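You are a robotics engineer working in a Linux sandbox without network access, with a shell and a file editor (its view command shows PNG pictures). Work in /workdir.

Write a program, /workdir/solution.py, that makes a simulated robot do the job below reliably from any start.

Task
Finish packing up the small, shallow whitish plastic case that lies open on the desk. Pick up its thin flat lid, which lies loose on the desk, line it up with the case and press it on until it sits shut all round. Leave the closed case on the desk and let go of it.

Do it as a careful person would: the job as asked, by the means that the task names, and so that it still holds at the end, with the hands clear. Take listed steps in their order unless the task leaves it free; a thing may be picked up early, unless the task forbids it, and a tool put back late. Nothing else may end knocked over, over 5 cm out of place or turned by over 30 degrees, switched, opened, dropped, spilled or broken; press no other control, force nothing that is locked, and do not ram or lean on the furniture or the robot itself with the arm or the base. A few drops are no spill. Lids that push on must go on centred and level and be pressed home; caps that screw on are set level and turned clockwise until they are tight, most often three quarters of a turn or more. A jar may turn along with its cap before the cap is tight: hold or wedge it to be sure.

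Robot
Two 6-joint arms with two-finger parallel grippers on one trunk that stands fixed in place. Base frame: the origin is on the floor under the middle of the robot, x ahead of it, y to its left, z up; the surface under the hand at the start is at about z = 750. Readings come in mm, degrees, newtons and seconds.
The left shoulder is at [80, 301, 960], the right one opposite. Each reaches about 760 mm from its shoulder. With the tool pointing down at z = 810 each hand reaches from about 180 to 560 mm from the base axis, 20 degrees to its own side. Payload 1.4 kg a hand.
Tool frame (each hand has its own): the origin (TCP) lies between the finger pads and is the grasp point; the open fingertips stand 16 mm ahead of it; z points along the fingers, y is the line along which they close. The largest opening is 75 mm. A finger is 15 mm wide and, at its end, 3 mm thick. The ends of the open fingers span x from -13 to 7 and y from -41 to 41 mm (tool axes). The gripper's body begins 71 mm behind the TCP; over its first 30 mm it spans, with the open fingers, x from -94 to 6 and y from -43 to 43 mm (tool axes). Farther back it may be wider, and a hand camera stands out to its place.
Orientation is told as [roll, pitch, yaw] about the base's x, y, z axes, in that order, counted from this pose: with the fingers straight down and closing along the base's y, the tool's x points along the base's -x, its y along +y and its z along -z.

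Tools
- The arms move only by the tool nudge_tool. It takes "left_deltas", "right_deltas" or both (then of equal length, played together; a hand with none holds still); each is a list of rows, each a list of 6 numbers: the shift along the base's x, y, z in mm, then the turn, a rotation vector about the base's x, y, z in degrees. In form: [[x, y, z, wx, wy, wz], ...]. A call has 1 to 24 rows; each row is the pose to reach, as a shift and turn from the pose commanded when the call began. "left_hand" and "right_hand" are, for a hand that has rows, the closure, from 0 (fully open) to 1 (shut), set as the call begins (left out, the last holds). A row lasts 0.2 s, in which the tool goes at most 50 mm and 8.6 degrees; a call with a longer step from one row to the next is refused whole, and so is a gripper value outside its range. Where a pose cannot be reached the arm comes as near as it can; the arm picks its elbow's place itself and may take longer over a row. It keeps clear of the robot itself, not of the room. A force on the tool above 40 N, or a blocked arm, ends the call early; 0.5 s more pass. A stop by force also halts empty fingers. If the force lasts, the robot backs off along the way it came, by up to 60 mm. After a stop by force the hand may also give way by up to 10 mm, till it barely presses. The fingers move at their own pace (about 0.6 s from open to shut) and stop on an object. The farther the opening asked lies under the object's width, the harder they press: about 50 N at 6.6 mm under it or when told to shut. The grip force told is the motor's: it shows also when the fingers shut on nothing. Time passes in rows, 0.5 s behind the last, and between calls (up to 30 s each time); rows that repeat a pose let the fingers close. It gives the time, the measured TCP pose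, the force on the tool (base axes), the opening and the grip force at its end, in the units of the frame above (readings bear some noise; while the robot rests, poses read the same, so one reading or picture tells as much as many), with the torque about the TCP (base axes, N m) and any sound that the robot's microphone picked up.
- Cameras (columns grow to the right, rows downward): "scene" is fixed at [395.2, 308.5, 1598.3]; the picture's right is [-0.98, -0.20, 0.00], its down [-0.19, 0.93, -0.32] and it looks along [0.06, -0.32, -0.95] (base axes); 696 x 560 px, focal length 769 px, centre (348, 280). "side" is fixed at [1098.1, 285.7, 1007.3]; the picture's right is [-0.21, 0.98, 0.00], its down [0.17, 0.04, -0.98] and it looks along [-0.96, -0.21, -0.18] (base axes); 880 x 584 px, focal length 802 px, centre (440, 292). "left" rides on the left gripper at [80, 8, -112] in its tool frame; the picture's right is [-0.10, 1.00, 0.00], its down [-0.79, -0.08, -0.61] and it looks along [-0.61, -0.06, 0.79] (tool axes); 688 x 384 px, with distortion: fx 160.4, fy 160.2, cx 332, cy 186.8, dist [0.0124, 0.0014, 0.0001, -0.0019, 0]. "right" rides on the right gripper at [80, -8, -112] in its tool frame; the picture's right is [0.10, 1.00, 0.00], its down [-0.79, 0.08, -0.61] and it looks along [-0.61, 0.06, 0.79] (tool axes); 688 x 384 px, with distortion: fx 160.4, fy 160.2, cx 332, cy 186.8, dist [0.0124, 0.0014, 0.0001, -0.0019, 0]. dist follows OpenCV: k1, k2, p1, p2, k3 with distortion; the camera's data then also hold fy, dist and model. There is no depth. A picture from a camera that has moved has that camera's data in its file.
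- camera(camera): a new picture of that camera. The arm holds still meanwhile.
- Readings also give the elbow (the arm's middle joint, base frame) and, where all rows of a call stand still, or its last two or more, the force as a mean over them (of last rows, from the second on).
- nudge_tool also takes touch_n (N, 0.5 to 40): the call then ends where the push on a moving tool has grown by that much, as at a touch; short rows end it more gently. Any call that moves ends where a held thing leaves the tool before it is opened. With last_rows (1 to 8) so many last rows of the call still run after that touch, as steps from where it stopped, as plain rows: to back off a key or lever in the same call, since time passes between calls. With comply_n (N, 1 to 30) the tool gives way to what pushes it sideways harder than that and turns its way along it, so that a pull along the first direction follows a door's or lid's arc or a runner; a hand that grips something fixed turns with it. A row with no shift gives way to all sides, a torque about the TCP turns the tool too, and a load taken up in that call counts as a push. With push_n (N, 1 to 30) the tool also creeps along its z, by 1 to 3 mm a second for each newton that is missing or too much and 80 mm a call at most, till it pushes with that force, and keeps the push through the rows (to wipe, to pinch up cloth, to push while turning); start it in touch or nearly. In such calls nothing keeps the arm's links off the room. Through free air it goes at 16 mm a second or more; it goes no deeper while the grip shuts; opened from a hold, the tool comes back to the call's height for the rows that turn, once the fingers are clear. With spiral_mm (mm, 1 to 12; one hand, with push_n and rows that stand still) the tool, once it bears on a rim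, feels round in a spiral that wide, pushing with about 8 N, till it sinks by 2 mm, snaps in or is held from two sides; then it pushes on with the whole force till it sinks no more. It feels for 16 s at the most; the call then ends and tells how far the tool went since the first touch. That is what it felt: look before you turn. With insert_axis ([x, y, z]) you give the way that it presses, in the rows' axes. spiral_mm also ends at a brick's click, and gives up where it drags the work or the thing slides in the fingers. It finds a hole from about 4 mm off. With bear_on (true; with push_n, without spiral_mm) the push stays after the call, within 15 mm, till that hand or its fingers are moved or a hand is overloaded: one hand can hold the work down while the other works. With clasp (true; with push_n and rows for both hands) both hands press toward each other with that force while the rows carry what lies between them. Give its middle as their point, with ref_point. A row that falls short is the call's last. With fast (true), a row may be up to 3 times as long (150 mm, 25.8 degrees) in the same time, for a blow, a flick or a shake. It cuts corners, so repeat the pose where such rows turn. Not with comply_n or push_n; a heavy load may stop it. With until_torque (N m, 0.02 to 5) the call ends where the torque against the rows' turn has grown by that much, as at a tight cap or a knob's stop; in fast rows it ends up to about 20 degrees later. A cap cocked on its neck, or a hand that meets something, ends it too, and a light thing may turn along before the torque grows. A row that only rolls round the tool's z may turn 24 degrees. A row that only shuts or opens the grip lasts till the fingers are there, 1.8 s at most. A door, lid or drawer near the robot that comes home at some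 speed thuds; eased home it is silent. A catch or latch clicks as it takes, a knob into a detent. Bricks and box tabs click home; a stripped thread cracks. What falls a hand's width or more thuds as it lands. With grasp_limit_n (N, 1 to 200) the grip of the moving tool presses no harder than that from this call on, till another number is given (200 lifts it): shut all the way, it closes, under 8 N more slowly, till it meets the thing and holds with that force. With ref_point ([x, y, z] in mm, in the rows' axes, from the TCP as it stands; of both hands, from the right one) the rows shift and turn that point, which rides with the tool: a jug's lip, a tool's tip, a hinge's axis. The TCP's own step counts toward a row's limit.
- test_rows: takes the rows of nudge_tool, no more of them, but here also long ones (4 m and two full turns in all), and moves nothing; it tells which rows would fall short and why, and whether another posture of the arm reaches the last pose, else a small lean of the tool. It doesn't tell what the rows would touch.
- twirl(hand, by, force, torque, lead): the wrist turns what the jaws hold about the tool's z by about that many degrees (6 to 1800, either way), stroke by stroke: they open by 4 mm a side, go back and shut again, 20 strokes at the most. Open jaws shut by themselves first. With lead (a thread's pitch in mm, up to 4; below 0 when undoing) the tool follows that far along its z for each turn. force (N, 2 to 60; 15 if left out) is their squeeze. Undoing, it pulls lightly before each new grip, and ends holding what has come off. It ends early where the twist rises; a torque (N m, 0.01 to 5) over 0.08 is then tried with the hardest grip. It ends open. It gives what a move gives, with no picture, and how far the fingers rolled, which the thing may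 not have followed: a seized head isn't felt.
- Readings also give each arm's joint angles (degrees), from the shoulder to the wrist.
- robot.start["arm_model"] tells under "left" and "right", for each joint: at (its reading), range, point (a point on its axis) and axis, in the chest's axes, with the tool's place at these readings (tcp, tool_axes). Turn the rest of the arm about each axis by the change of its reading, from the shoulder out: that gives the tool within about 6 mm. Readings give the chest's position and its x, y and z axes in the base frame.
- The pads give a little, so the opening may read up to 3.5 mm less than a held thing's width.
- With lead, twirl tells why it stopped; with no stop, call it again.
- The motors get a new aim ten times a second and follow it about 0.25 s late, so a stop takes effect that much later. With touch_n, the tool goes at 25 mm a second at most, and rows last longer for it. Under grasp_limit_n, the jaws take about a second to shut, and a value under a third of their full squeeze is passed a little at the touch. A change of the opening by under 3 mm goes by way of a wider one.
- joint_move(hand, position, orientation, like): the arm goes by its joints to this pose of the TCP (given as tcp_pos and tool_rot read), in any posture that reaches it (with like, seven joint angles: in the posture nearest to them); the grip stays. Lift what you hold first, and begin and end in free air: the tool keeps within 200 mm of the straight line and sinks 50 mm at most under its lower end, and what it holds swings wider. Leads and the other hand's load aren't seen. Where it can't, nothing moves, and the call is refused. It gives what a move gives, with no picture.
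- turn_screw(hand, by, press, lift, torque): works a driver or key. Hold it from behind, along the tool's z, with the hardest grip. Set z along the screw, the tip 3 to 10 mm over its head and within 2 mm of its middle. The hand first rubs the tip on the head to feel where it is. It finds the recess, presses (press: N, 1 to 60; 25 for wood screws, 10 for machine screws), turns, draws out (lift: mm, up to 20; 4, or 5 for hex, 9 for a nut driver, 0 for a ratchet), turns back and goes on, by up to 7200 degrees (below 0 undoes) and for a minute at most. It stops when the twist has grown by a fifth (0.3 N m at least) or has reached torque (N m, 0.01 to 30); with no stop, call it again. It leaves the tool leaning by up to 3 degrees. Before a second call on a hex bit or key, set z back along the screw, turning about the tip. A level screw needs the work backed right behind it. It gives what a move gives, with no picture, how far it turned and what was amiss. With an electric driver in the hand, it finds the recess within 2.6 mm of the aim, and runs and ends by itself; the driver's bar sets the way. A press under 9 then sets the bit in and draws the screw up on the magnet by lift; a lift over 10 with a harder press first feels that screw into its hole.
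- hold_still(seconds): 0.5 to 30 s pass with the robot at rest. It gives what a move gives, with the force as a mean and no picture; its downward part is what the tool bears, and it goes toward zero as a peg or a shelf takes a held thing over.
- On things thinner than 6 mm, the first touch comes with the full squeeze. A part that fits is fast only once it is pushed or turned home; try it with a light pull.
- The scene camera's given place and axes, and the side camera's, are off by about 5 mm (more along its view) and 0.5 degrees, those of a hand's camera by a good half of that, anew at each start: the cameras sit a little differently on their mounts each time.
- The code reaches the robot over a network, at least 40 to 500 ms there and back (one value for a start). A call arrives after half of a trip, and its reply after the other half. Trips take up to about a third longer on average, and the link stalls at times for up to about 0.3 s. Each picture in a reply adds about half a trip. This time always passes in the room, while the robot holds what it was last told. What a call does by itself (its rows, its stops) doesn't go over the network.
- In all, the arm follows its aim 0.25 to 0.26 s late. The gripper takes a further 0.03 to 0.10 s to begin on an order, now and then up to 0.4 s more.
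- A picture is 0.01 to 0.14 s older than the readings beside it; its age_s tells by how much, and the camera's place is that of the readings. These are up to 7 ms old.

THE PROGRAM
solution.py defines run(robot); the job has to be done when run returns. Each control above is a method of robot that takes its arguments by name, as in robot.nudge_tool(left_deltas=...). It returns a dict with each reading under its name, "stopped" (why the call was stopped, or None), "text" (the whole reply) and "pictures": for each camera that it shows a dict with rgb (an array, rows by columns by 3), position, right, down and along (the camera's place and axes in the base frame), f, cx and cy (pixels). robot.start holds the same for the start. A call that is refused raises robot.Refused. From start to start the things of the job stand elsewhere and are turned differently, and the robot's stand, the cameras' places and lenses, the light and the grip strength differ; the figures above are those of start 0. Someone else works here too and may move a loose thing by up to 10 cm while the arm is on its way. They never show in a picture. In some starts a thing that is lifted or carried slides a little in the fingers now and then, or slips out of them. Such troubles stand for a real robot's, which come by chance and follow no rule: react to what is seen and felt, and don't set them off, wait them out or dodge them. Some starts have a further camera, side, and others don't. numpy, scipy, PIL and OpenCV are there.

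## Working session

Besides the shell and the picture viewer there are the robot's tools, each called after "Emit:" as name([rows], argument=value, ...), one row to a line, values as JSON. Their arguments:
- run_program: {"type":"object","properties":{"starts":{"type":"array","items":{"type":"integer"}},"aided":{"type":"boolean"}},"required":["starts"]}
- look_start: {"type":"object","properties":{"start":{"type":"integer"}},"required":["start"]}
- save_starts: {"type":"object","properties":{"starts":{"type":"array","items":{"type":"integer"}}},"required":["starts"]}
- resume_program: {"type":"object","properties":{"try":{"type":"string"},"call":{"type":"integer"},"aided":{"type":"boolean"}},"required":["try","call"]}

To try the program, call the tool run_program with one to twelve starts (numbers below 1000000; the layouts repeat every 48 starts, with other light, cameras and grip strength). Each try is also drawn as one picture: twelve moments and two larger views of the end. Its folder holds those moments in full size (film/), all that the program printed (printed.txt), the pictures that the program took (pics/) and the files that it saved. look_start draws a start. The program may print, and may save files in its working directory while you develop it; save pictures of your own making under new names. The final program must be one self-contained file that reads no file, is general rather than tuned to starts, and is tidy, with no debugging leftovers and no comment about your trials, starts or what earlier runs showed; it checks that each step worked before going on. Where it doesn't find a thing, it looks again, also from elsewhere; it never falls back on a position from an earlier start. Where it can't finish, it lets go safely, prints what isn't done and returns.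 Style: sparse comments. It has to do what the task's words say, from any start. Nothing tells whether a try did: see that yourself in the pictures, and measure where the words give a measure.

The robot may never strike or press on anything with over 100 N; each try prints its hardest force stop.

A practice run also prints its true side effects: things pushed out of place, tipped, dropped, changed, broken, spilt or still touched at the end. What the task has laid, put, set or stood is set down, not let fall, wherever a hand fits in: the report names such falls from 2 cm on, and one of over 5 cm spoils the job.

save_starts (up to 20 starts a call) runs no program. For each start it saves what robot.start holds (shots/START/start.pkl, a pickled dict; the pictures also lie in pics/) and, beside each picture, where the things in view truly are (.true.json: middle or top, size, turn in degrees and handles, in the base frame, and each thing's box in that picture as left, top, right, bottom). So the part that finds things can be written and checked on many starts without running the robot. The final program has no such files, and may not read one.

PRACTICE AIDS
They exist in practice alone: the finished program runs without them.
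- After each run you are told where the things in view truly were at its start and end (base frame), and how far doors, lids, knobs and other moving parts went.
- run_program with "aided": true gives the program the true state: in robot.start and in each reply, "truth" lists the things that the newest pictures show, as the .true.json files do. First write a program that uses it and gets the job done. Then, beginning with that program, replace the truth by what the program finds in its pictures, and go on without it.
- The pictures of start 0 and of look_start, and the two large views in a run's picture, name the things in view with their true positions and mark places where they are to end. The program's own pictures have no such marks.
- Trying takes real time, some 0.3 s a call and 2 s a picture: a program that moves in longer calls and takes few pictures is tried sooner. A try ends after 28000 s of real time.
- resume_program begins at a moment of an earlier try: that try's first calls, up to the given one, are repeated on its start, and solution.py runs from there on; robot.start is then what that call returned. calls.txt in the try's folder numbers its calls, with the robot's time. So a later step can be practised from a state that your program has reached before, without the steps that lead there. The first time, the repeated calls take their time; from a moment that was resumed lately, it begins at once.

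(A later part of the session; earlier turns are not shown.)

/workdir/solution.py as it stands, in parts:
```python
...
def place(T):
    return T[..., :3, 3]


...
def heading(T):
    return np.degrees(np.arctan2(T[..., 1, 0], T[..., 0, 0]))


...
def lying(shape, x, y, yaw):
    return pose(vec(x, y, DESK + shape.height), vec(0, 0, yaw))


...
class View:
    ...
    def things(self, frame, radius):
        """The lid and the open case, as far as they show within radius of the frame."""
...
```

Emit:
run_program(starts=[38,39,40,41,42,43,44,45,46,47], aided=false)

```text
start 38: the program ran to its end; ended at 97 s after 47 calls; force stops 0; side effects: none; picture: runs/049_start38/film.png
truly, at the start (base frame, mm): small plastic case middle [479.0, 64.0, 756.0], turned 61.0 degrees; plastic case lid middle [509.0, -85.0, 752.0], turned -135.0 degrees; pen middle [608.0, -255.0, 755.0], turned -65.0 degrees; stubby screwdriver middle [665.0, -184.0, 766.0], turned -25.0 degrees
truly, at the end (base frame, mm): small plastic case middle [433.0, -16.0, 756.0], turned 37.0 degrees; plastic case lid middle [433.0, -16.0, 763.0], turned -143.0 degrees; stubby screwdriver middle [665.0, -184.0, 766.0], turned -25.0 degrees; pen middle [608.0, -255.0, 755.0], turned -65.0 degrees
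truly, parts that move: kitchen scale tare button slides from 0 (shut) to 2 (open) mm: -0 at the start, -0 to -0 on the way, -0 at the end; dock power button slides from 0 (shut) to 2 (open) mm: -0 at the start, -0 to -0 on the way, -0 at the end; dock copy button slides from 0 (shut) to 2 (open) mm: -0 at the start, -0 to -0 on the way, -0 at the end; space key slides from 0 (shut) to 4 (open) mm: -0 at the start, -0 to -0 on the way, -0 at the end; right alt key slides from 0 (shut) to 4 (open) mm: -0 at the start, -0 to -0 on the way, -0 at the end; left alt key slides from 0 (shut) to 4 (open) mm: -0 at the start, -0 to -0 on the way, -0 at the end; function key slides from 0 (shut) to 4 (open) mm: -0 at the start, -0 to -0 on the way, -0 at the end; system key slides from 0 (shut) to 4 (open) mm: -0 at the start, -0 to -0 on the way, -0 at the end
The case is shut.

start 39: the program ran to its end; ended at 90 s after 46 calls; force stops 0; side effects: none; picture: runs/049_start39/film.png
truly, at the start (base frame, mm): small plastic case middle [603.0, 217.0, 756.0], turned -130.0 degrees; plastic case lid middle [509.0, -14.0, 752.0], turned -135.0 degrees; pen middle [608.0, -184.0, 755.0], turned -65.0 degrees; stubby screwdriver middle [665.0, -113.0, 766.0], turned -25.0 degrees
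truly, at the end (base frame, mm): small plastic case middle [452.0, 53.0, 756.0], turned -137.0 degrees; plastic case lid middle [452.0, 53.0, 763.0], turned -138.0 degrees; stubby screwdriver middle [665.0, -113.0, 766.0], turned -25.0 degrees; pen middle [608.0, -184.0, 755.0], turned -65.0 degrees
truly, parts that move: kitchen scale tare button slides from 0 (shut) to 2 (open) mm: -0 at the start, -0 to -0 on the way, -0 at the end; dock copy button slides from 0 (shut) to 2 (open) mm: -0 at the start, -0 to -0 on the way, -0 at the end; dock power button slides from 0 (shut) to 2 (open) mm: -0 at the start, -0 to -0 on the way, -0 at the end; left control key slides from 0 (shut) to 4 (open) mm: -0 at the start, -0 to -0 on the way, -0 at the end; system key slides from 0 (shut) to 4 (open) mm: -0 at the start, -0 to -0 on the way, -0 at the end; left alt key slides from 0 (shut) to 4 (open) mm: -0 at the start, -0 to -0 on the way, -0 at the end; space key slides from 0 (shut) to 4 (open) mm: -0 at the start, -0 to -0 on the way, -0 at the end; left shift key slides from 0 (shut) to 4 (open) mm: -0 at the start, -0 to -0 on the way, -0 at the end
The case is shut.

start 40: the program ran to its end; ended at 98 s after 48 calls; force stops 0; side effects: none; picture: runs/049_start40/film.png
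truly, at the start (base frame, mm): small plastic case middle [629.0, 158.0, 756.0], turned -146.0 degrees; plastic case lid middle [509.0, -14.0, 752.0], turned -135.0 degrees; pen middle [608.0, -184.0, 755.0], turned -65.0 degrees; stubby screwdriver middle [665.0, -113.0, 766.0], turned -25.0 degrees
truly, at the end (base frame, mm): small plastic case middle [445.0, 44.0, 756.0], turned -137.0 degrees; plastic case lid middle [445.0, 44.0, 763.0], turned -137.0 degrees; stubby screwdriver middle [665.0, -113.0, 766.0], turned -25.0 degrees; pen middle [608.0, -184.0, 755.0], turned -65.0 degrees
truly, parts that move: dock copy button slides from 0 (shut) to 2 (open) mm: -0 at the start, -0 to -0 on the way, -0 at the end; dock power button slides from 0 (shut) to 2 (open) mm: -0 at the start, -0 to -0 on the way, -0 at the end; system key slides from 0 (shut) to 4 (open) mm: -0 at the start, -0 to -0 on the way, -0 at the end; left control key slides from 0 (shut) to 4 (open) mm: -0 at the start, -0 to -0 on the way, -0 at the end; left alt key slides from 0 (shut) to 4 (open) mm: -0 at the start, -0 to -0 on the way, -0 at the end; space key slides from 0 (shut) to 4 (open) mm: -0 at the start, -0 to -0 on the way, -0 at the end; left shift key slides from 0 (shut) to 4 (open) mm: -0 at the start, -0 to -0 on the way, -0 at the end; z key slides from 0 (shut) to 4 (open) mm: -0 at the start, -0 to -0 on the way, -0 at the end
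The case is shut.

start 41: the program ran to its end; ended at 117 s after 61 calls; force stops 0; side effects: none; picture: runs/049_start41/film.png
truly, at the start (base frame, mm): small plastic case middle [641.0, 38.0, 756.0], turned 19.0 degrees; plastic case lid middle [509.0, -85.0, 752.0], turned -135.0 degrees; pen middle [608.0, -255.0, 755.0], turned -65.0 degrees; stubby screwdriver middle [665.0, -184.0, 766.0], turned -25.0 degrees; right control key middle [744.0, -312.0, 775.0], slid to -0.0 (shut 0.0, open 4.0)
truly, at the end (base frame, mm): small plastic case middle [450.0, -26.0, 756.0], turned 13.0 degrees; plastic case lid middle [450.0, -26.0, 763.0], turned -167.0 degrees; stubby screwdriver middle [665.0, -184.0, 766.0], turned -25.0 degrees; pen middle [608.0, -255.0, 755.0], turned -65.0 degrees
truly, parts that move: right control key slides from 0 (shut) to 4 (open) mm: -0 at the start, -0 to -0 on the way, -0 at the end; kitchen scale tare button slides from 0 (shut) to 2 (open) mm: -0 at the start, -0 to -0 on the way, -0 at the end; dock power button slides from 0 (shut) to 2 (open) mm: -0 at the start, -0 to -0 on the way, -0 at the end; dock copy button slides from 0 (shut) to 2 (open) mm: -0 at the start, -0 to -0 on the way, -0 at the end; left alt key slides from 0 (shut) to 4 (open) mm: -0 at the start, -0 to -0 on the way, -0 at the end; system key slides from 0 (shut) to 4 (open) mm: -0 at the start, -0 to -0 on the way, -0 at the end; left control key slides from 0 (shut) to 4 (open) mm: -0 at the start, -0 to -0 on the way, -0 at the end; space key slides from 0 (shut) to 4 (open) mm: -0 at the start, -0 to -0 on the way, -0 at the end
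The case is shut.

start 42: the program ran to its end; ended at 106 s after 48 calls; force stops 0; side effects: none; picture: runs/049_start42/film.png
truly, at the start (base frame, mm): small plastic case middle [646.0, 171.0, 756.0], turned 155.0 degrees; plastic case lid middle [474.0, -49.0, 752.0], turned -135.0 degrees; pen middle [573.0, -219.0, 755.0], turned -65.0 degrees; stubby screwdriver middle [629.0, -148.0, 766.0], turned -25.0 degrees
truly, at the end (base frame, mm): small plastic case middle [453.0, 40.0, 756.0], turned -151.0 degrees; plastic case lid middle [453.0, 40.0, 763.0], turned -151.0 degrees; stubby screwdriver middle [629.0, -148.0, 766.0], turned -25.0 degrees; pen middle [573.0, -219.0, 755.0], turned -65.0 degrees; function key middle [738.0, -239.0, 775.0], slid to -0.0 (shut 0.0, open 4.0); menu key middle [723.0, -257.0, 775.0], slid to -0.0 (shut 0.0, open 4.0); right alt key middle [753.0, -220.0, 775.0], slid to -0.0 (shut 0.0, open 4.0); right control key middle [709.0, -276.0, 775.0], slid to -0.0 (shut 0.0, open 4.0); space key middle [796.0, -164.0, 775.0], slid to -0.0 (shut 0.0, open 4.0)
truly, parts that move: dock power button slides from 0 (shut) to 2 (open) mm: -0 at the start, -0 to -0 on the way, -0 at the end; dock copy button slides from 0 (shut) to 2 (open) mm: -0 at the start, -0 to -0 on the way, -0 at the end; left control key slides from 0 (shut) to 4 (open) mm: -0 at the start, -0 to -0 on the way, -0 at the end; system key slides from 0 (shut) to 4 (open) mm: -0 at the start, -0 to -0 on the way, -0 at the end; left alt key slides from 0 (shut) to 4 (open) mm: -0 at the start, -0 to -0 on the way, -0 at the end; left shift key slides from 0 (shut) to 4 (open) mm: -0 at the start, -0 to -0 on the way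, -0 at the end; z key slides from 0 (shut) to 4 (open) mm: -0 at the start, -0 to -0 on the way, -0 at the end; right alt key slides from 0 (shut) to 4 (open) mm: -0 at the start, -0 to -0 on the way, -0 at the end
The case is shut.

start 43: the program ran to its end; ended at 200 s after 98 calls; force stops 0; side effects: none; picture: runs/049_start43/film.png
truly, at the start (base frame, mm): small plastic case middle [661.0, 171.0, 756.0], turned -55.0 degrees; plastic case lid middle [438.0, -14.0, 752.0], turned -135.0 degrees; pen middle [537.0, -184.0, 755.0], turned -65.0 degrees; stubby screwdriver middle [594.0, -113.0, 766.0], turned -25.0 degrees
truly, at the end (base frame, mm): small plastic case middle [497.0, 73.0, 756.0], turned -81.0 degrees; plastic case lid middle [497.0, 73.0, 763.0], turned -81.0 degrees; kitchen scale middle [248.0, -559.0, 759.0], turned -135.0 degrees; kitchen scale tare button middle [148.0, -537.0, 769.0], slid to -0.0 (shut 0.0, open 2.0); dock power button middle [454.0, -609.0, 802.0], slid to -0.0 (shut 0.0, open 2.0); cereal bowl middle [495.0, -509.0, 784.0], turned -135.0 degrees; stubby screwdriver middle [594.0, -113.0, 766.0], turned -25.0 degrees; drive dock middle [446.0, -658.0, 776.0], turned -135.0 degrees; pen middle [537.0, -184.0, 755.0], turned -65.0 degrees; computer mouse middle [615.0, -361.0, 769.0], turned -129.0 degrees; space key middle [761.0, -128.0, 775.0], slid to -0.0 (shut 0.0, open 4.0); right alt key middle [717.0, -185.0, 775.0], slid to -0.0 (shut 0.0, open 4.0); function key middle [703.0, -203.0, 775.0], slid to -0.0 (shut 0.0, open 4.0); left alt key middle [805.0, -72.0, 775.0], slid to -0.0 (shut 0.0, open 4.0); menu key middle [688.0, -222.0, 775.0], slid to -0.0 (shut 0.0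, open 4.0); system key middle [819.0, -54.0, 775.0], slid to -0.0 (shut 0.0, open 4.0)
truly, parts that move: kitchen scale tare button slides from 0 (shut) to 2 (open) mm: -0 at the start, -0 to -0 on the way, -0 at the end; dock power button slides from 0 (shut) to 2 (open) mm: -0 at the start, -0 to -0 on the way, -0 at the end; dock copy button slides from 0 (shut) to 2 (open) mm: -0 at the start, -0 to -0 on the way, -0 at the end; left control key slides from 0 (shut) to 4 (open) mm: -0 at the start, -0 to -0 on the way, -0 at the end; system key slides from 0 (shut) to 4 (open) mm: -0 at the start, -0 to -0 on the way, -0 at the end; left alt key slides from 0 (shut) to 4 (open) mm: -0 at the start, -0 to -0 on the way, -0 at the end; left shift key slides from 0 (shut) to 4 (open) mm: -0 at the start, -0 to -0 on the way, -0 at the end; z key slides from 0 (shut) to 4 (open) mm: -0 at the start, -0 to -0 on the way, -0 at the end
The case is shut.

start 44: the program ran to its end; ended at 104 s after 46 calls; force stops 0; side effects: none; picture: runs/049_start44/film.png
truly, at the start (base frame, mm): small plastic case middle [465.0, 64.0, 756.0], turned -42.0 degrees; plastic case lid middle [438.0, -85.0, 752.0], turned -135.0 degrees; pen middle [537.0, -255.0, 755.0], turned -65.0 degrees; stubby screwdriver middle [594.0, -184.0, 766.0], turned -25.0 degrees
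truly, at the end (base frame, mm): small plastic case middle [418.0, -7.0, 756.0], turned 21.0 degrees; plastic case lid middle [418.0, -7.0, 763.0], turned -159.0 degrees; stubby screwdriver middle [594.0, -184.0, 766.0], turned -25.0 degrees; pen middle [537.0, -255.0, 755.0], turned -65.0 degrees; menu key middle [688.0, -293.0, 775.0], slid to -0.0 (shut 0.0, open 4.0); function key middle [703.0, -274.0, 775.0], slid to -0.0 (shut 0.0, open 4.0); right control key middle [673.0, -312.0, 775.0], slid to -0.0 (shut 0.0, open 4.0); right alt key middle [717.0, -255.0, 775.0], slid to -0.0 (shut 0.0, open 4.0); space key middle [761.0, -199.0, 775.0], slid to -0.0 (shut 0.0, open 4.0); slash key middle [719.0, -284.0, 775.0], slid to -0.0 (shut 0.0, open 4.0); right shift key middle [697.0, -312.0, 776.0], slid to -0.0 (shut 0.0, open 4.0); full stop key middle [731.0, -269.0, 775.0], slid to -0.0 (shut 0.0, open 4.0); comma key middle [742.0, -254.0, 775.0], slid to -0.0 (shut 0.0, open 4.0)
truly, parts that move: dock power button slides from 0 (shut) to 2 (open) mm: -0 at the start, -0 to -0 on the way, -0 at the end; dock copy button slides from 0 (shut) to 2 (open) mm: -0 at the start, -0 to -0 on the way, -0 at the end; space key slides from 0 (shut) to 4 (open) mm: -0 at the start, -0 to -0 on the way, -0 at the end; left alt key slides from 0 (shut) to 4 (open) mm: -0 at the start, -0 to -0 on the way, -0 at the end; system key slides from 0 (shut) to 4 (open) mm: -0 at the start, -0 to -0 on the way, -0 at the end; left control key slides from 0 (shut) to 4 (open) mm: -0 at the start, -0 to -0 on the way, -0 at the end; right alt key slides from 0 (shut) to 4 (open) mm: -0 at the start, -0 to -0 on the way, -0 at the end; function key slides from 0 (shut) to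 4 (open) mm: -0 at the start, -0 to -0 on the way, -0 at the end
The case is shut.

start 45: the program ran to its end; ended at 102 s after 46 calls; force stops 0; side effects: none; picture: runs/049_start45/film.png
truly, at the start (base frame, mm): small plastic case middle [642.0, 38.0, 756.0], turned -21.0 degrees; plastic case lid middle [544.0, -49.0, 752.0], turned -135.0 degrees; pen middle [643.0, -219.0, 755.0], turned -65.0 degrees; stubby screwdriver middle [700.0, -148.0, 766.0], turned -25.0 degrees
truly, at the end (base frame, mm): small plastic case middle [489.0, 21.0, 756.0], turned 22.0 degrees; plastic case lid middle [489.0, 21.0, 763.0], turned -158.0 degrees; stubby screwdriver middle [700.0, -148.0, 766.0], turned -25.0 degrees; pen middle [643.0, -219.0, 755.0], turned -65.0 degrees
truly, parts that move: dock copy button slides from 0 (shut) to 2 (open) mm: -0 at the start, -0 to -0 on the way, -0 at the end; dock power button slides from 0 (shut) to 2 (open) mm: -0 at the start, -0 to -0 on the way, -0 at the end; space key slides from 0 (shut) to 4 (open) mm: -0 at the start, -0 to -0 on the way, -0 at the end; right alt key slides from 0 (shut) to 4 (open) mm: -0 at the start, -0 to -0 on the way, -0 at the end; function key slides from 0 (shut) to 4 (open) mm: -0 at the start, -0 to -0 on the way, -0 at the end; menu key slides from 0 (shut) to 4 (open) mm: -0 at the start, -0 to -0 on the way, -0 at the end; right control key slides from 0 (shut) to 4 (open) mm: -0 at the start, -0 to -0 on the way, -0 at the end; right shift key slides from 0 (shut) to 4 (open) mm: -0 at the start, -0 to -0 on the way, -0 at the end
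The case is shut.

start 46: the program ran to its end; ended at 124 s after 54 calls; force stops 0; side effects: none; picture: runs/049_start46/film.png
truly, at the start (base frame, mm): small plastic case middle [671.0, 87.0, 756.0], turned -177.0 degrees; plastic case lid middle [474.0, -49.0, 752.0], turned -135.0 degrees; pen middle [573.0, -219.0, 755.0], turned -65.0 degrees; stubby screwdriver middle [629.0, -148.0, 766.0], turned -25.0 degrees; right control key middle [709.0, -276.0, 775.0], slid to -0.0 (shut 0.0, open 4.0); menu key middle [723.0, -258.0, 775.0], slid to -0.0 (shut 0.0, open 4.0); computer mouse middle [651.0, -396.0, 769.0], turned -129.0 degrees; function key middle [738.0, -239.0, 775.0], slid to -0.0 (shut 0.0, open 4.0); right shift key middle [732.0, -277.0, 776.0], slid to -0.0 (shut 0.0, open 4.0); right alt key middle [752.0, -220.0, 775.0], slid to -0.0 (shut 0.0, open 4.0); slash key middle [754.0, -249.0, 775.0], slid to -0.0 (shut 0.0, open 4.0); enter key middle [744.0, -292.0, 776.0], slid to -0.0 (shut 0.0, open 4.0); full stop key middle [766.0, -234.0, 775.0], slid to -0.0 (shut 0.0, open 4.0); quote key middle [763.0, -268.0, 776.0], slid to -0.0 (shut 0.0, open 4.0); comma key middle [778.0, -219.0, 775.0], slid to -0.0 (shut 0.0, open 4.0); backslash key middle [755.0, -309.0, 777.0], slid to -0.0 (shut 0.0, open 4.0)
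truly, at the end (base frame, mm): small plastic case middle [479.0, 40.0, 756.0], turned -159.0 degrees; plastic case lid middle [479.0, 40.0, 763.0], turned -160.0 degrees; stubby screwdriver middle [629.0, -148.0, 766.0], turned -25.0 degrees; pen middle [573.0, -219.0, 755.0], turned -65.0 degrees; function key middle [738.0, -239.0, 775.0], slid to -0.0 (shut 0.0, open 4.0); menu key middle [723.0, -258.0, 775.0], slid to -0.0 (shut 0.0, open 4.0); right alt key middle [752.0, -220.0, 775.0], slid to -0.0 (shut 0.0, open 4.0); right control key middle [709.0, -276.0, 775.0], slid to -0.0 (shut 0.0, open 4.0); space key middle [796.0, -164.0, 775.0], slid to -0.0 (shut 0.0, open 4.0); slash key middle [754.0, -249.0, 775.0], slid to -0.0 (shut 0.0, open 4.0); full stop key middle [766.0, -234.0, 775.0], slid to -0.0 (shut 0.0, open 4.0); right shift key middle [732.0, -277.0, 776.0], slid to -0.0 (shut 0.0, open 4.0); comma key middle [778.0, -219.0, 775.0], slid to -0.0 (shut 0.0, open 4.0); m key middle [789.0, -204.0, 775.0], slid to -0.0 (shut 0.0, open 4.0); n key middle [801.0, -189.0, 775.0], slid to -0.0 (shut 0.0, open 4.0)
truly, parts that move: right control key slides from 0 (shut) to 4 (open) mm: -0 at the start, -0 to -0 on the way, -0 at the end; menu key slides from 0 (shut) to 4 (open) mm: -0 at the start, -0 to -0 on the way, -0 at the end; function key slides from 0 (shut) to 4 (open) mm: -0 at the start, -0 to -0 on the way, -0 at the end; right shift key slides from 0 (shut) to 4 (open) mm: -0 at the start, -0 to -0 on the way, -0 at the end; right alt key slides from 0 (shut) to 4 (open) mm: -0 at the start, -0 to -0 on the way, -0 at the end; slash key slides from 0 (shut) to 4 (open) mm: -0 at the start, -0 to -0 on the way, -0 at the end; enter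 key slides from 0 (shut) to 4 (open) mm: -0 at the start, -0 to -0 on the way, -0 at the end; full stop key slides from 0 (shut) to 4 (open) mm: -0 at the start, -0 to -0 on the way, -0 at the end
Setback: the case is not where it was.
The case is shut.

start 47: the program ran to its end; ended at 80 s after 34 calls; force stops 0; side effects: none; picture: runs/049_start47/film.png
truly, at the start (base frame, mm): small plastic case middle [558.0, 47.0, 756.0], turned 6.0 degrees; plastic case lid middle [509.0, -85.0, 752.0], turned -135.0 degrees; pen middle [608.0, -255.0, 755.0], turned -65.0 degrees; stubby screwdriver middle [665.0, -184.0, 766.0], turned -25.0 degrees
truly, at the end (base frame, mm): small plastic case middle [488.0, 29.0, 756.0], turned 9.0 degrees; plastic case lid middle [488.0, 29.0, 763.0], turned -171.0 degrees; stubby screwdriver middle [665.0, -184.0, 766.0], turned -25.0 degrees; pen middle [608.0, -255.0, 755.0], turned -65.0 degrees; function key middle [773.0, -274.0, 775.0], slid to -0.0 (shut 0.0, open 4.0); right alt key middle [788.0, -255.0, 775.0], slid to -0.0 (shut 0.0, open 4.0)
truly, parts that move: kitchen scale tare button slides from 0 (shut) to 2 (open) mm: -0 at the start, -0 to -0 on the way, -0 at the end; dock power button slides from 0 (shut) to 2 (open) mm: -0 at the start, -0 to -0 on the way, -0 at the end; dock copy button slides from 0 (shut) to 2 (open) mm: -0 at the start, -0 to -0 on the way, -0 at the end; space key slides from 0 (shut) to 4 (open) mm: -0 at the start, -0 to -0 on the way, -0 at the end; left alt key slides from 0 (shut) to 4 (open) mm: -0 at the start, -0 to -0 on the way, -0 at the end; system key slides from 0 (shut) to 4 (open) mm: -0 at the start, -0 to -0 on the way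, -0 at the end; right alt key slides from 0 (shut) to 4 (open) mm: -0 at the start, -0 to -0 on the way, -0 at the end; left control key slides from 0 (shut) to 4 (open) mm: -0 at the start, -0 to -0 on the way, -0 at the end
Setback: the case is not where it was.
The case is shut.
```

```bash
cd /workdir && md5sum solution.py bak/final_candidate1.py; ls runs/049_start43 runs/049_start43/film; ls runs/049_start43/pics | head -60 | tr '\n' ' '; echo; for s in 38 39 40 41 42 43 44 45 46 47; do echo "== $s: $(cat runs/049_start$s/printed.txt | tr '\n' ' ')"; done; head -c 1500 runs/049_start43/calls.txt
```

```text
0d8222c4bc49f5ea2de12f1bdcd368c3  solution.py
0d8222c4bc49f5ea2de12f1bdcd368c3  bak/final_candidate1.py
runs/049_start43:
calls.txt
film
film.png
pics
printed.txt
solution.py

runs/049_start43/film:
00_0s.png
01_6s.png
02_41s.png
03_55s.png
04_70s.png
05_81s.png
06_101s.png
07_116s.png
08_138s.png
09_156s.png
10_185s.png
11_200s.png
000_left.json 000_left.png 000_right.json 000_right.png 000_scene.json 000_scene.png 000_side.json 000_side.png 004_scene.json 004_scene.png 008_left.json 008_left.png 010_left.json 010_left.png 013_left.json 013_left.png 028_scene.json 028_scene.png 032_left.json 032_left.png 034_left.json 034_left.png 037_left.json 037_left.png 044_left.json 044_left.png 046_left.json 046_left.png 049_left.json 049_left.png 060_left.json 060_left.png 063_left.json 063_left.png 065_left.json 065_left.png 076_left.json 076_left.png 079_left.json 079_left.png 081_left.json 081_left.png 092_left.json 092_left.png 094_left.json 094_left.png 096_left.json 096_left.png 107_left.json 107_left.png 109_left.json 109_left.png 111_left.json 111_left.png 121_left.json 121_left.png 
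== 38: The case is shut. 
== 39: The case is shut. 
== 40: The case is shut. 
== 41: The case is shut. 
== 42: The case is shut. 
== 43: The case is shut. 
== 44: The case is shut. 
== 45: The case is shut. 
== 46: Setback: the case is not where it was. The case is shut. 
== 47: Setback: the case is not where it was. The case is shut. 
1 2.4 s nudge_tool
2 5.9 s nudge_tool
3 6.1 s camera
4 26.8 s nudge_tool
5 28.1 s nudge_tool
6 28.3 s camera
7 31.1 s nudge_tool
8 31.4 s camera
9 33.8 s nudge_tool
10 34.0 s camera
11 38.4 s nudge_tool
12 41.3 s nudge_tool
13 43.0 s nudge_tool
14 47.5 s nudge_tool
15 49.0 s nudge_tool
16 50.8 s nudge_tool
17 52.3 s nudge_tool
18 54.5 s nudge_tool
19 56.0 s nudge_tool
20 60.6 s nudge_tool
21 60.8 s camera
22 69.7 s nudge_tool
23 71.2 s nudge_tool
24 71.4 s camera
25 73.7 s nudge_tool
26 73.9 s camera
27 76.0 s nudge_tool
28 76.2 s camera
29 79.2 s nudge_tool
30 81.4 s nudge_tool
31 83.3 s nudge_tool
32 88.1 s nudge_tool
33 88.3 s camera
34 92.7 s nudge_tool
35 92.9 s camera
36 95.0 s nudge_tool
37 95.1 s camera
38 97.2 s nudge_tool
39 98.7 s nudge_tool
40 100.7 s nudge_tool
41 102.6 s nudge_tool
42 104.5 s nudge_tool
43 106.5 s nudge_tool
44 108.0 s nudge_tool
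45 111.1 s nudge_tool
46 111.3 s camera
47 115.6 s nudge_tool
48 115.8 s camera
49 117.8 s nudge_tool
50 118.0 s camera
51 120.0 s nudge_tool
52 121.3 s nudge_tool
53 123.3 s nudge_tool
54 125.2 s nudge_tool
55 127.2 s nudge_tool
56 129.1 s nudge_tool
57 130.7 s nudge_tool
58 133.8 s nudge_tool
59 134.0 s camera
60 138.1 s nudge_tool
61 138.3 s camera
62 140.3 s nudge_tool
63 140.5 s camera
64 142.5 s nudge_tool
65 143.9 s nudge_tool
66 145.8 s nudge_tool
67 147.7 s nudge_tool
68 149.7 s nudge_tool
69 151.6 s nudge_tool
70 153.1 s nudge_tool
71 156.3 s nudge_tool
72 156.5 s camera
73 160.4 s nudge_tool
74 160.6 s camera
```

View /workdir/runs/049_start43/film.png

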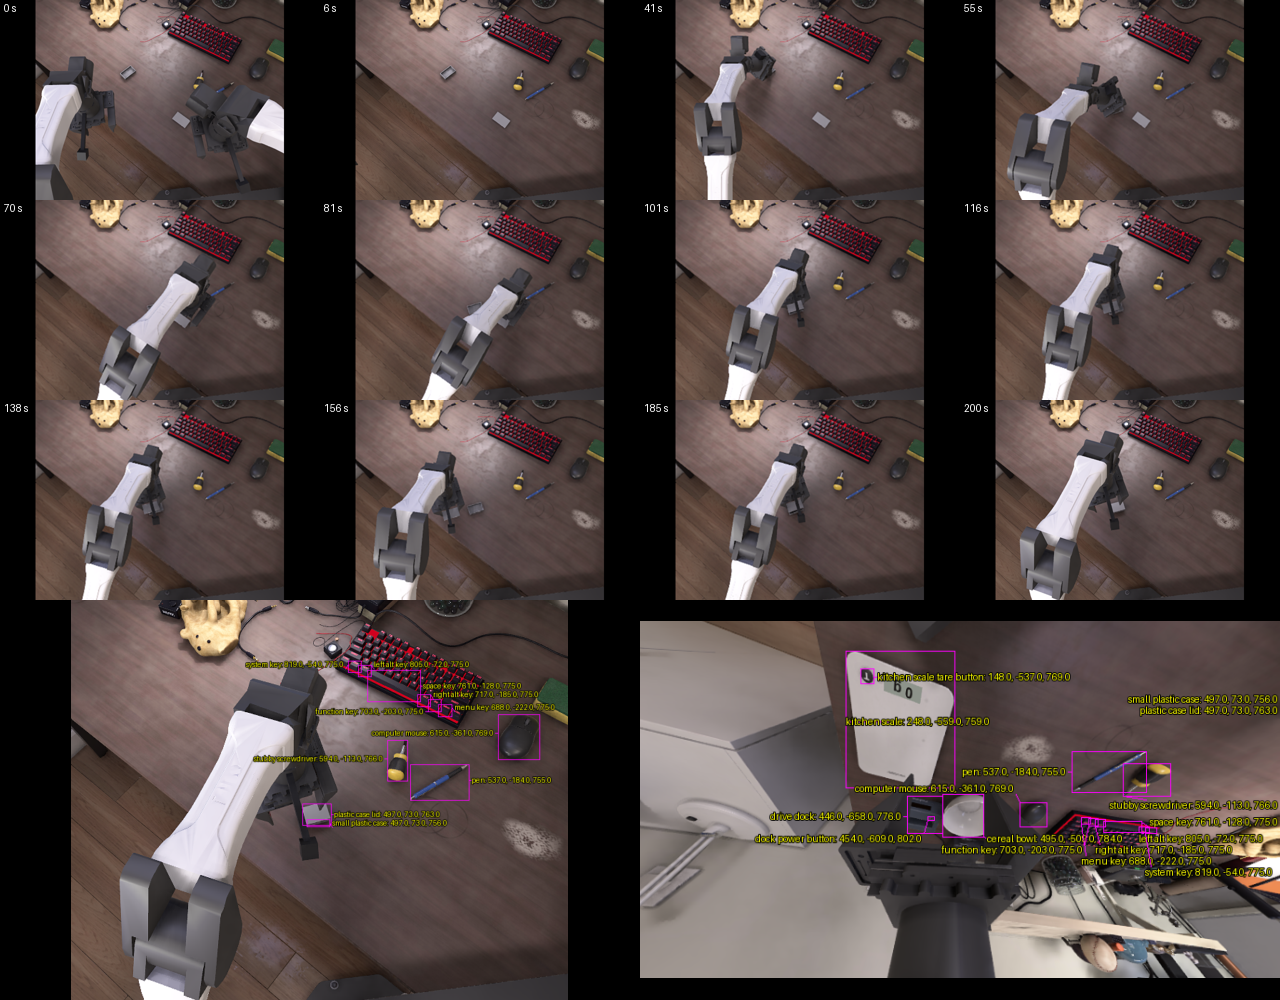

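```bash
cd /workdir && cat > fin.py <<'E'
import glob,cv2,numpy as np,re
tiles=[]
for s in range(38,48):
    d=f'runs/049_start{s}'
    f=sorted(p for p in glob.glob(d+'/pics/*.png') if 'left' in p or 'right' in p)[-1]
    im=cv2.imread(f)[70:290,202:462]
    im=cv2.resize(im,None,fx=1.2,fy=1.2,interpolation=cv2.INTER_CUBIC)
    cv2.putText(im,str(s),(5,22),0,0.7,(0,255,255),2); tiles.append(im)
    seq=''.join('c' if 'camera' in l else 'n' for l in open(d+'/calls.txt'))
    print(s,f.split('/')[-1],'scene pictures',len(glob.glob(d+'/pics/*scene.png'))-1,seq)
top=np.vstack([np.hstack(tiles[:5]),np.hstack(tiles[5:])])
row=[]
for s in (46,47):
    for f in sorted(glob.glob(f'runs/049_start{s}/pics/*scene.png'))[1:]:
        im=cv2.imread(f)[100:440,190:530].copy(); im=cv2.resize(im,(312,312))
        cv2.putText(im,f"{s} {f.split('/')[-1][:3]}",(5,22),0,0.7,(0,255,255),2); row.append(im)
row=np.hstack(row[:5]); row=np.pad(row,((0,0),(0,top.shape[1]-row.shape[1]),(0,0)))
cv2.imwrite('v/final_check.png',np.vstack([top,row]))
import importlib.util,json
import solution as S
for s in (46,47):
    for f in sorted(glob.glob(f'runs/049_start{s}/pics/*scene.png'))[1:]:
        p=json.load(open(f[:-3]+'json')); p['rgb']=cv2.imread(f)[...,::-1]
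        try:
            th=S.View(p).things(S.lying(S.LID,560,50,0),330)
            print(s,f.split('/')[-1],{k.name:np.r_[S.place(T)[:2],S.heading(T)].round().tolist() for k,T in th.items()})
        except Exception as e: print('err',repr(e),list(p))
E
python3 fin.py
```

```text
38 059_right.png scene pictures 2 nncnncncncnnnnnnnnnncnncncncnnnnncncncnnnnnnncn
39 058_right.png scene pictures 2 nncnncncncnnnnnnnnnncnncncncnnnncncncnnnnnnncn
40 060_right.png scene pictures 2 nncnncncncncnnnnnnnnnncnncncncnnnncncncnnnnnnncn
41 077_right.png scene pictures 3 nncnncncncnnncnncnncncncnnnnnnnnnncnncncncnnnnncncncnnnnnnncn
42 061_right.png scene pictures 2 nncnncncncncnnnnnnnnnncnncncncnnnncncncnnnnnnncn
43 121_left.png scene pictures 2 nncnncncncnnnnnnnnnncnncncncnnnncncncnnnnnnnncncncnnnnnnnncncncnnnnnnnncncncnnnnnnnncncncnnnnnnncn
44 058_right.png scene pictures 2 nncnncncncnnnnnnnnnncnncncncnnnncncncnnnnnnncn
45 058_right.png scene pictures 2 nncnncncncnnnnnnnnnncnncncncnnnncncncnnnnnnncn
46 068_right.png scene pictures 3 nncnncncnncnncncncnnnnnnnnnncnncncncnnnncncncnnnnnnncn
47 042_right.png scene pictures 2 nncnncnncnncncncnnnncncncnnnnnnncn
46 004_scene.png {'lid': [476.0, -47.0, 45.0], 'case': [674.0, 87.0, 5.0]}
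46 014_scene.png {'lid': [476.0, -47.0, 45.0], 'case': [634.0, 41.0, 5.0]}
46 038_scene.png {'lid': [476.0, -47.0, 45.0], 'case': [483.0, 43.0, 20.0]}
47 004_scene.png {'lid': [507.0, -84.0, 45.0], 'case': [555.0, 48.0, 5.0]}
47 012_scene.png {'lid': [507.0, -84.0, 45.0], 'case': [488.0, 31.0, 10.0]}
```

View /workdir/v/final_check.png

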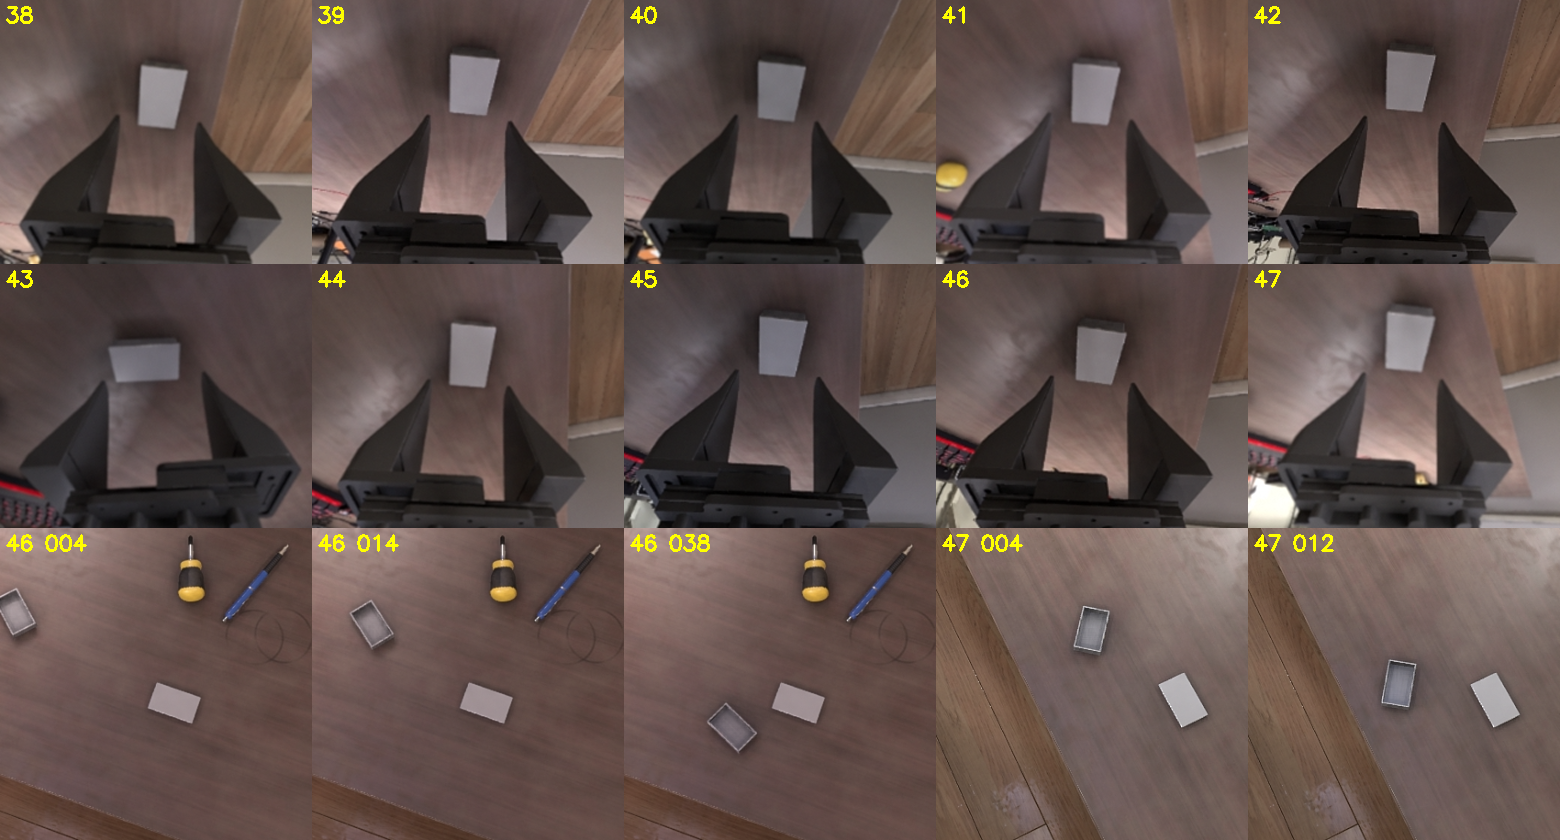

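```bash
cd /workdir && ls -d runs/017*; for d in runs/017*; do head -c 400 $d/printed.txt; echo; grep -n "^def run" -A14 $d/solution.py | tail -18 | cut -c1-150; done; cmp solution.py runs/049_start38/solution.py && echo "solution.py is the file that was tried"; grep -nE "open\(|pickle|truth|dbg_|#D" solution.py || echo "no file reads or debug leftovers"
```

```text
runs/017_start26

818-    job=Job(robot);a=job.arms[0]
819-    for z,tilt in((800,48),(850,42)):
820-        def at(r): return pose(vec(60+r*np.cos(-.0),300+r*np.sin(-.0),z+100))@aim(0,tilt)
821-        a.move_joints(a.inverse(at(600))[0])
822-        rows=np.array([at(r) for r in np.arange(640,712,3.)])
823-        log(a.inverse(rows)[0][:,2])
824-        r=robot.test_rows(left_deltas=between(a.command@pose(-TIP),rows@pose(-TIP)).tolist())
825-        log(r['text'][:700])
826-    q=a.inverse(at(640))[0]
827-    for e in (30,26,23,20,17,14,11):
828-        q2=q.copy();q2[1]+=(q[2]-e)/2;q2[3]+=(q[2]-e)/2;q2[2]=e
829-        a.move_joints(q2,least=4); log(e,q2,a.read('joint angles'))
830-        a.move_joints(q,least=4); log('  back',q,a.read('joint angles'))
831-
--
855:def run(robot):
856-    try: _run(robot)
857-    finally: _pk.dump(_PICS, open("pics.pkl", "wb")); _pk.dump(_MOV, open("mov.pkl", "wb"))
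solution.py is the file that was tried
no file reads or debug leftovers
```

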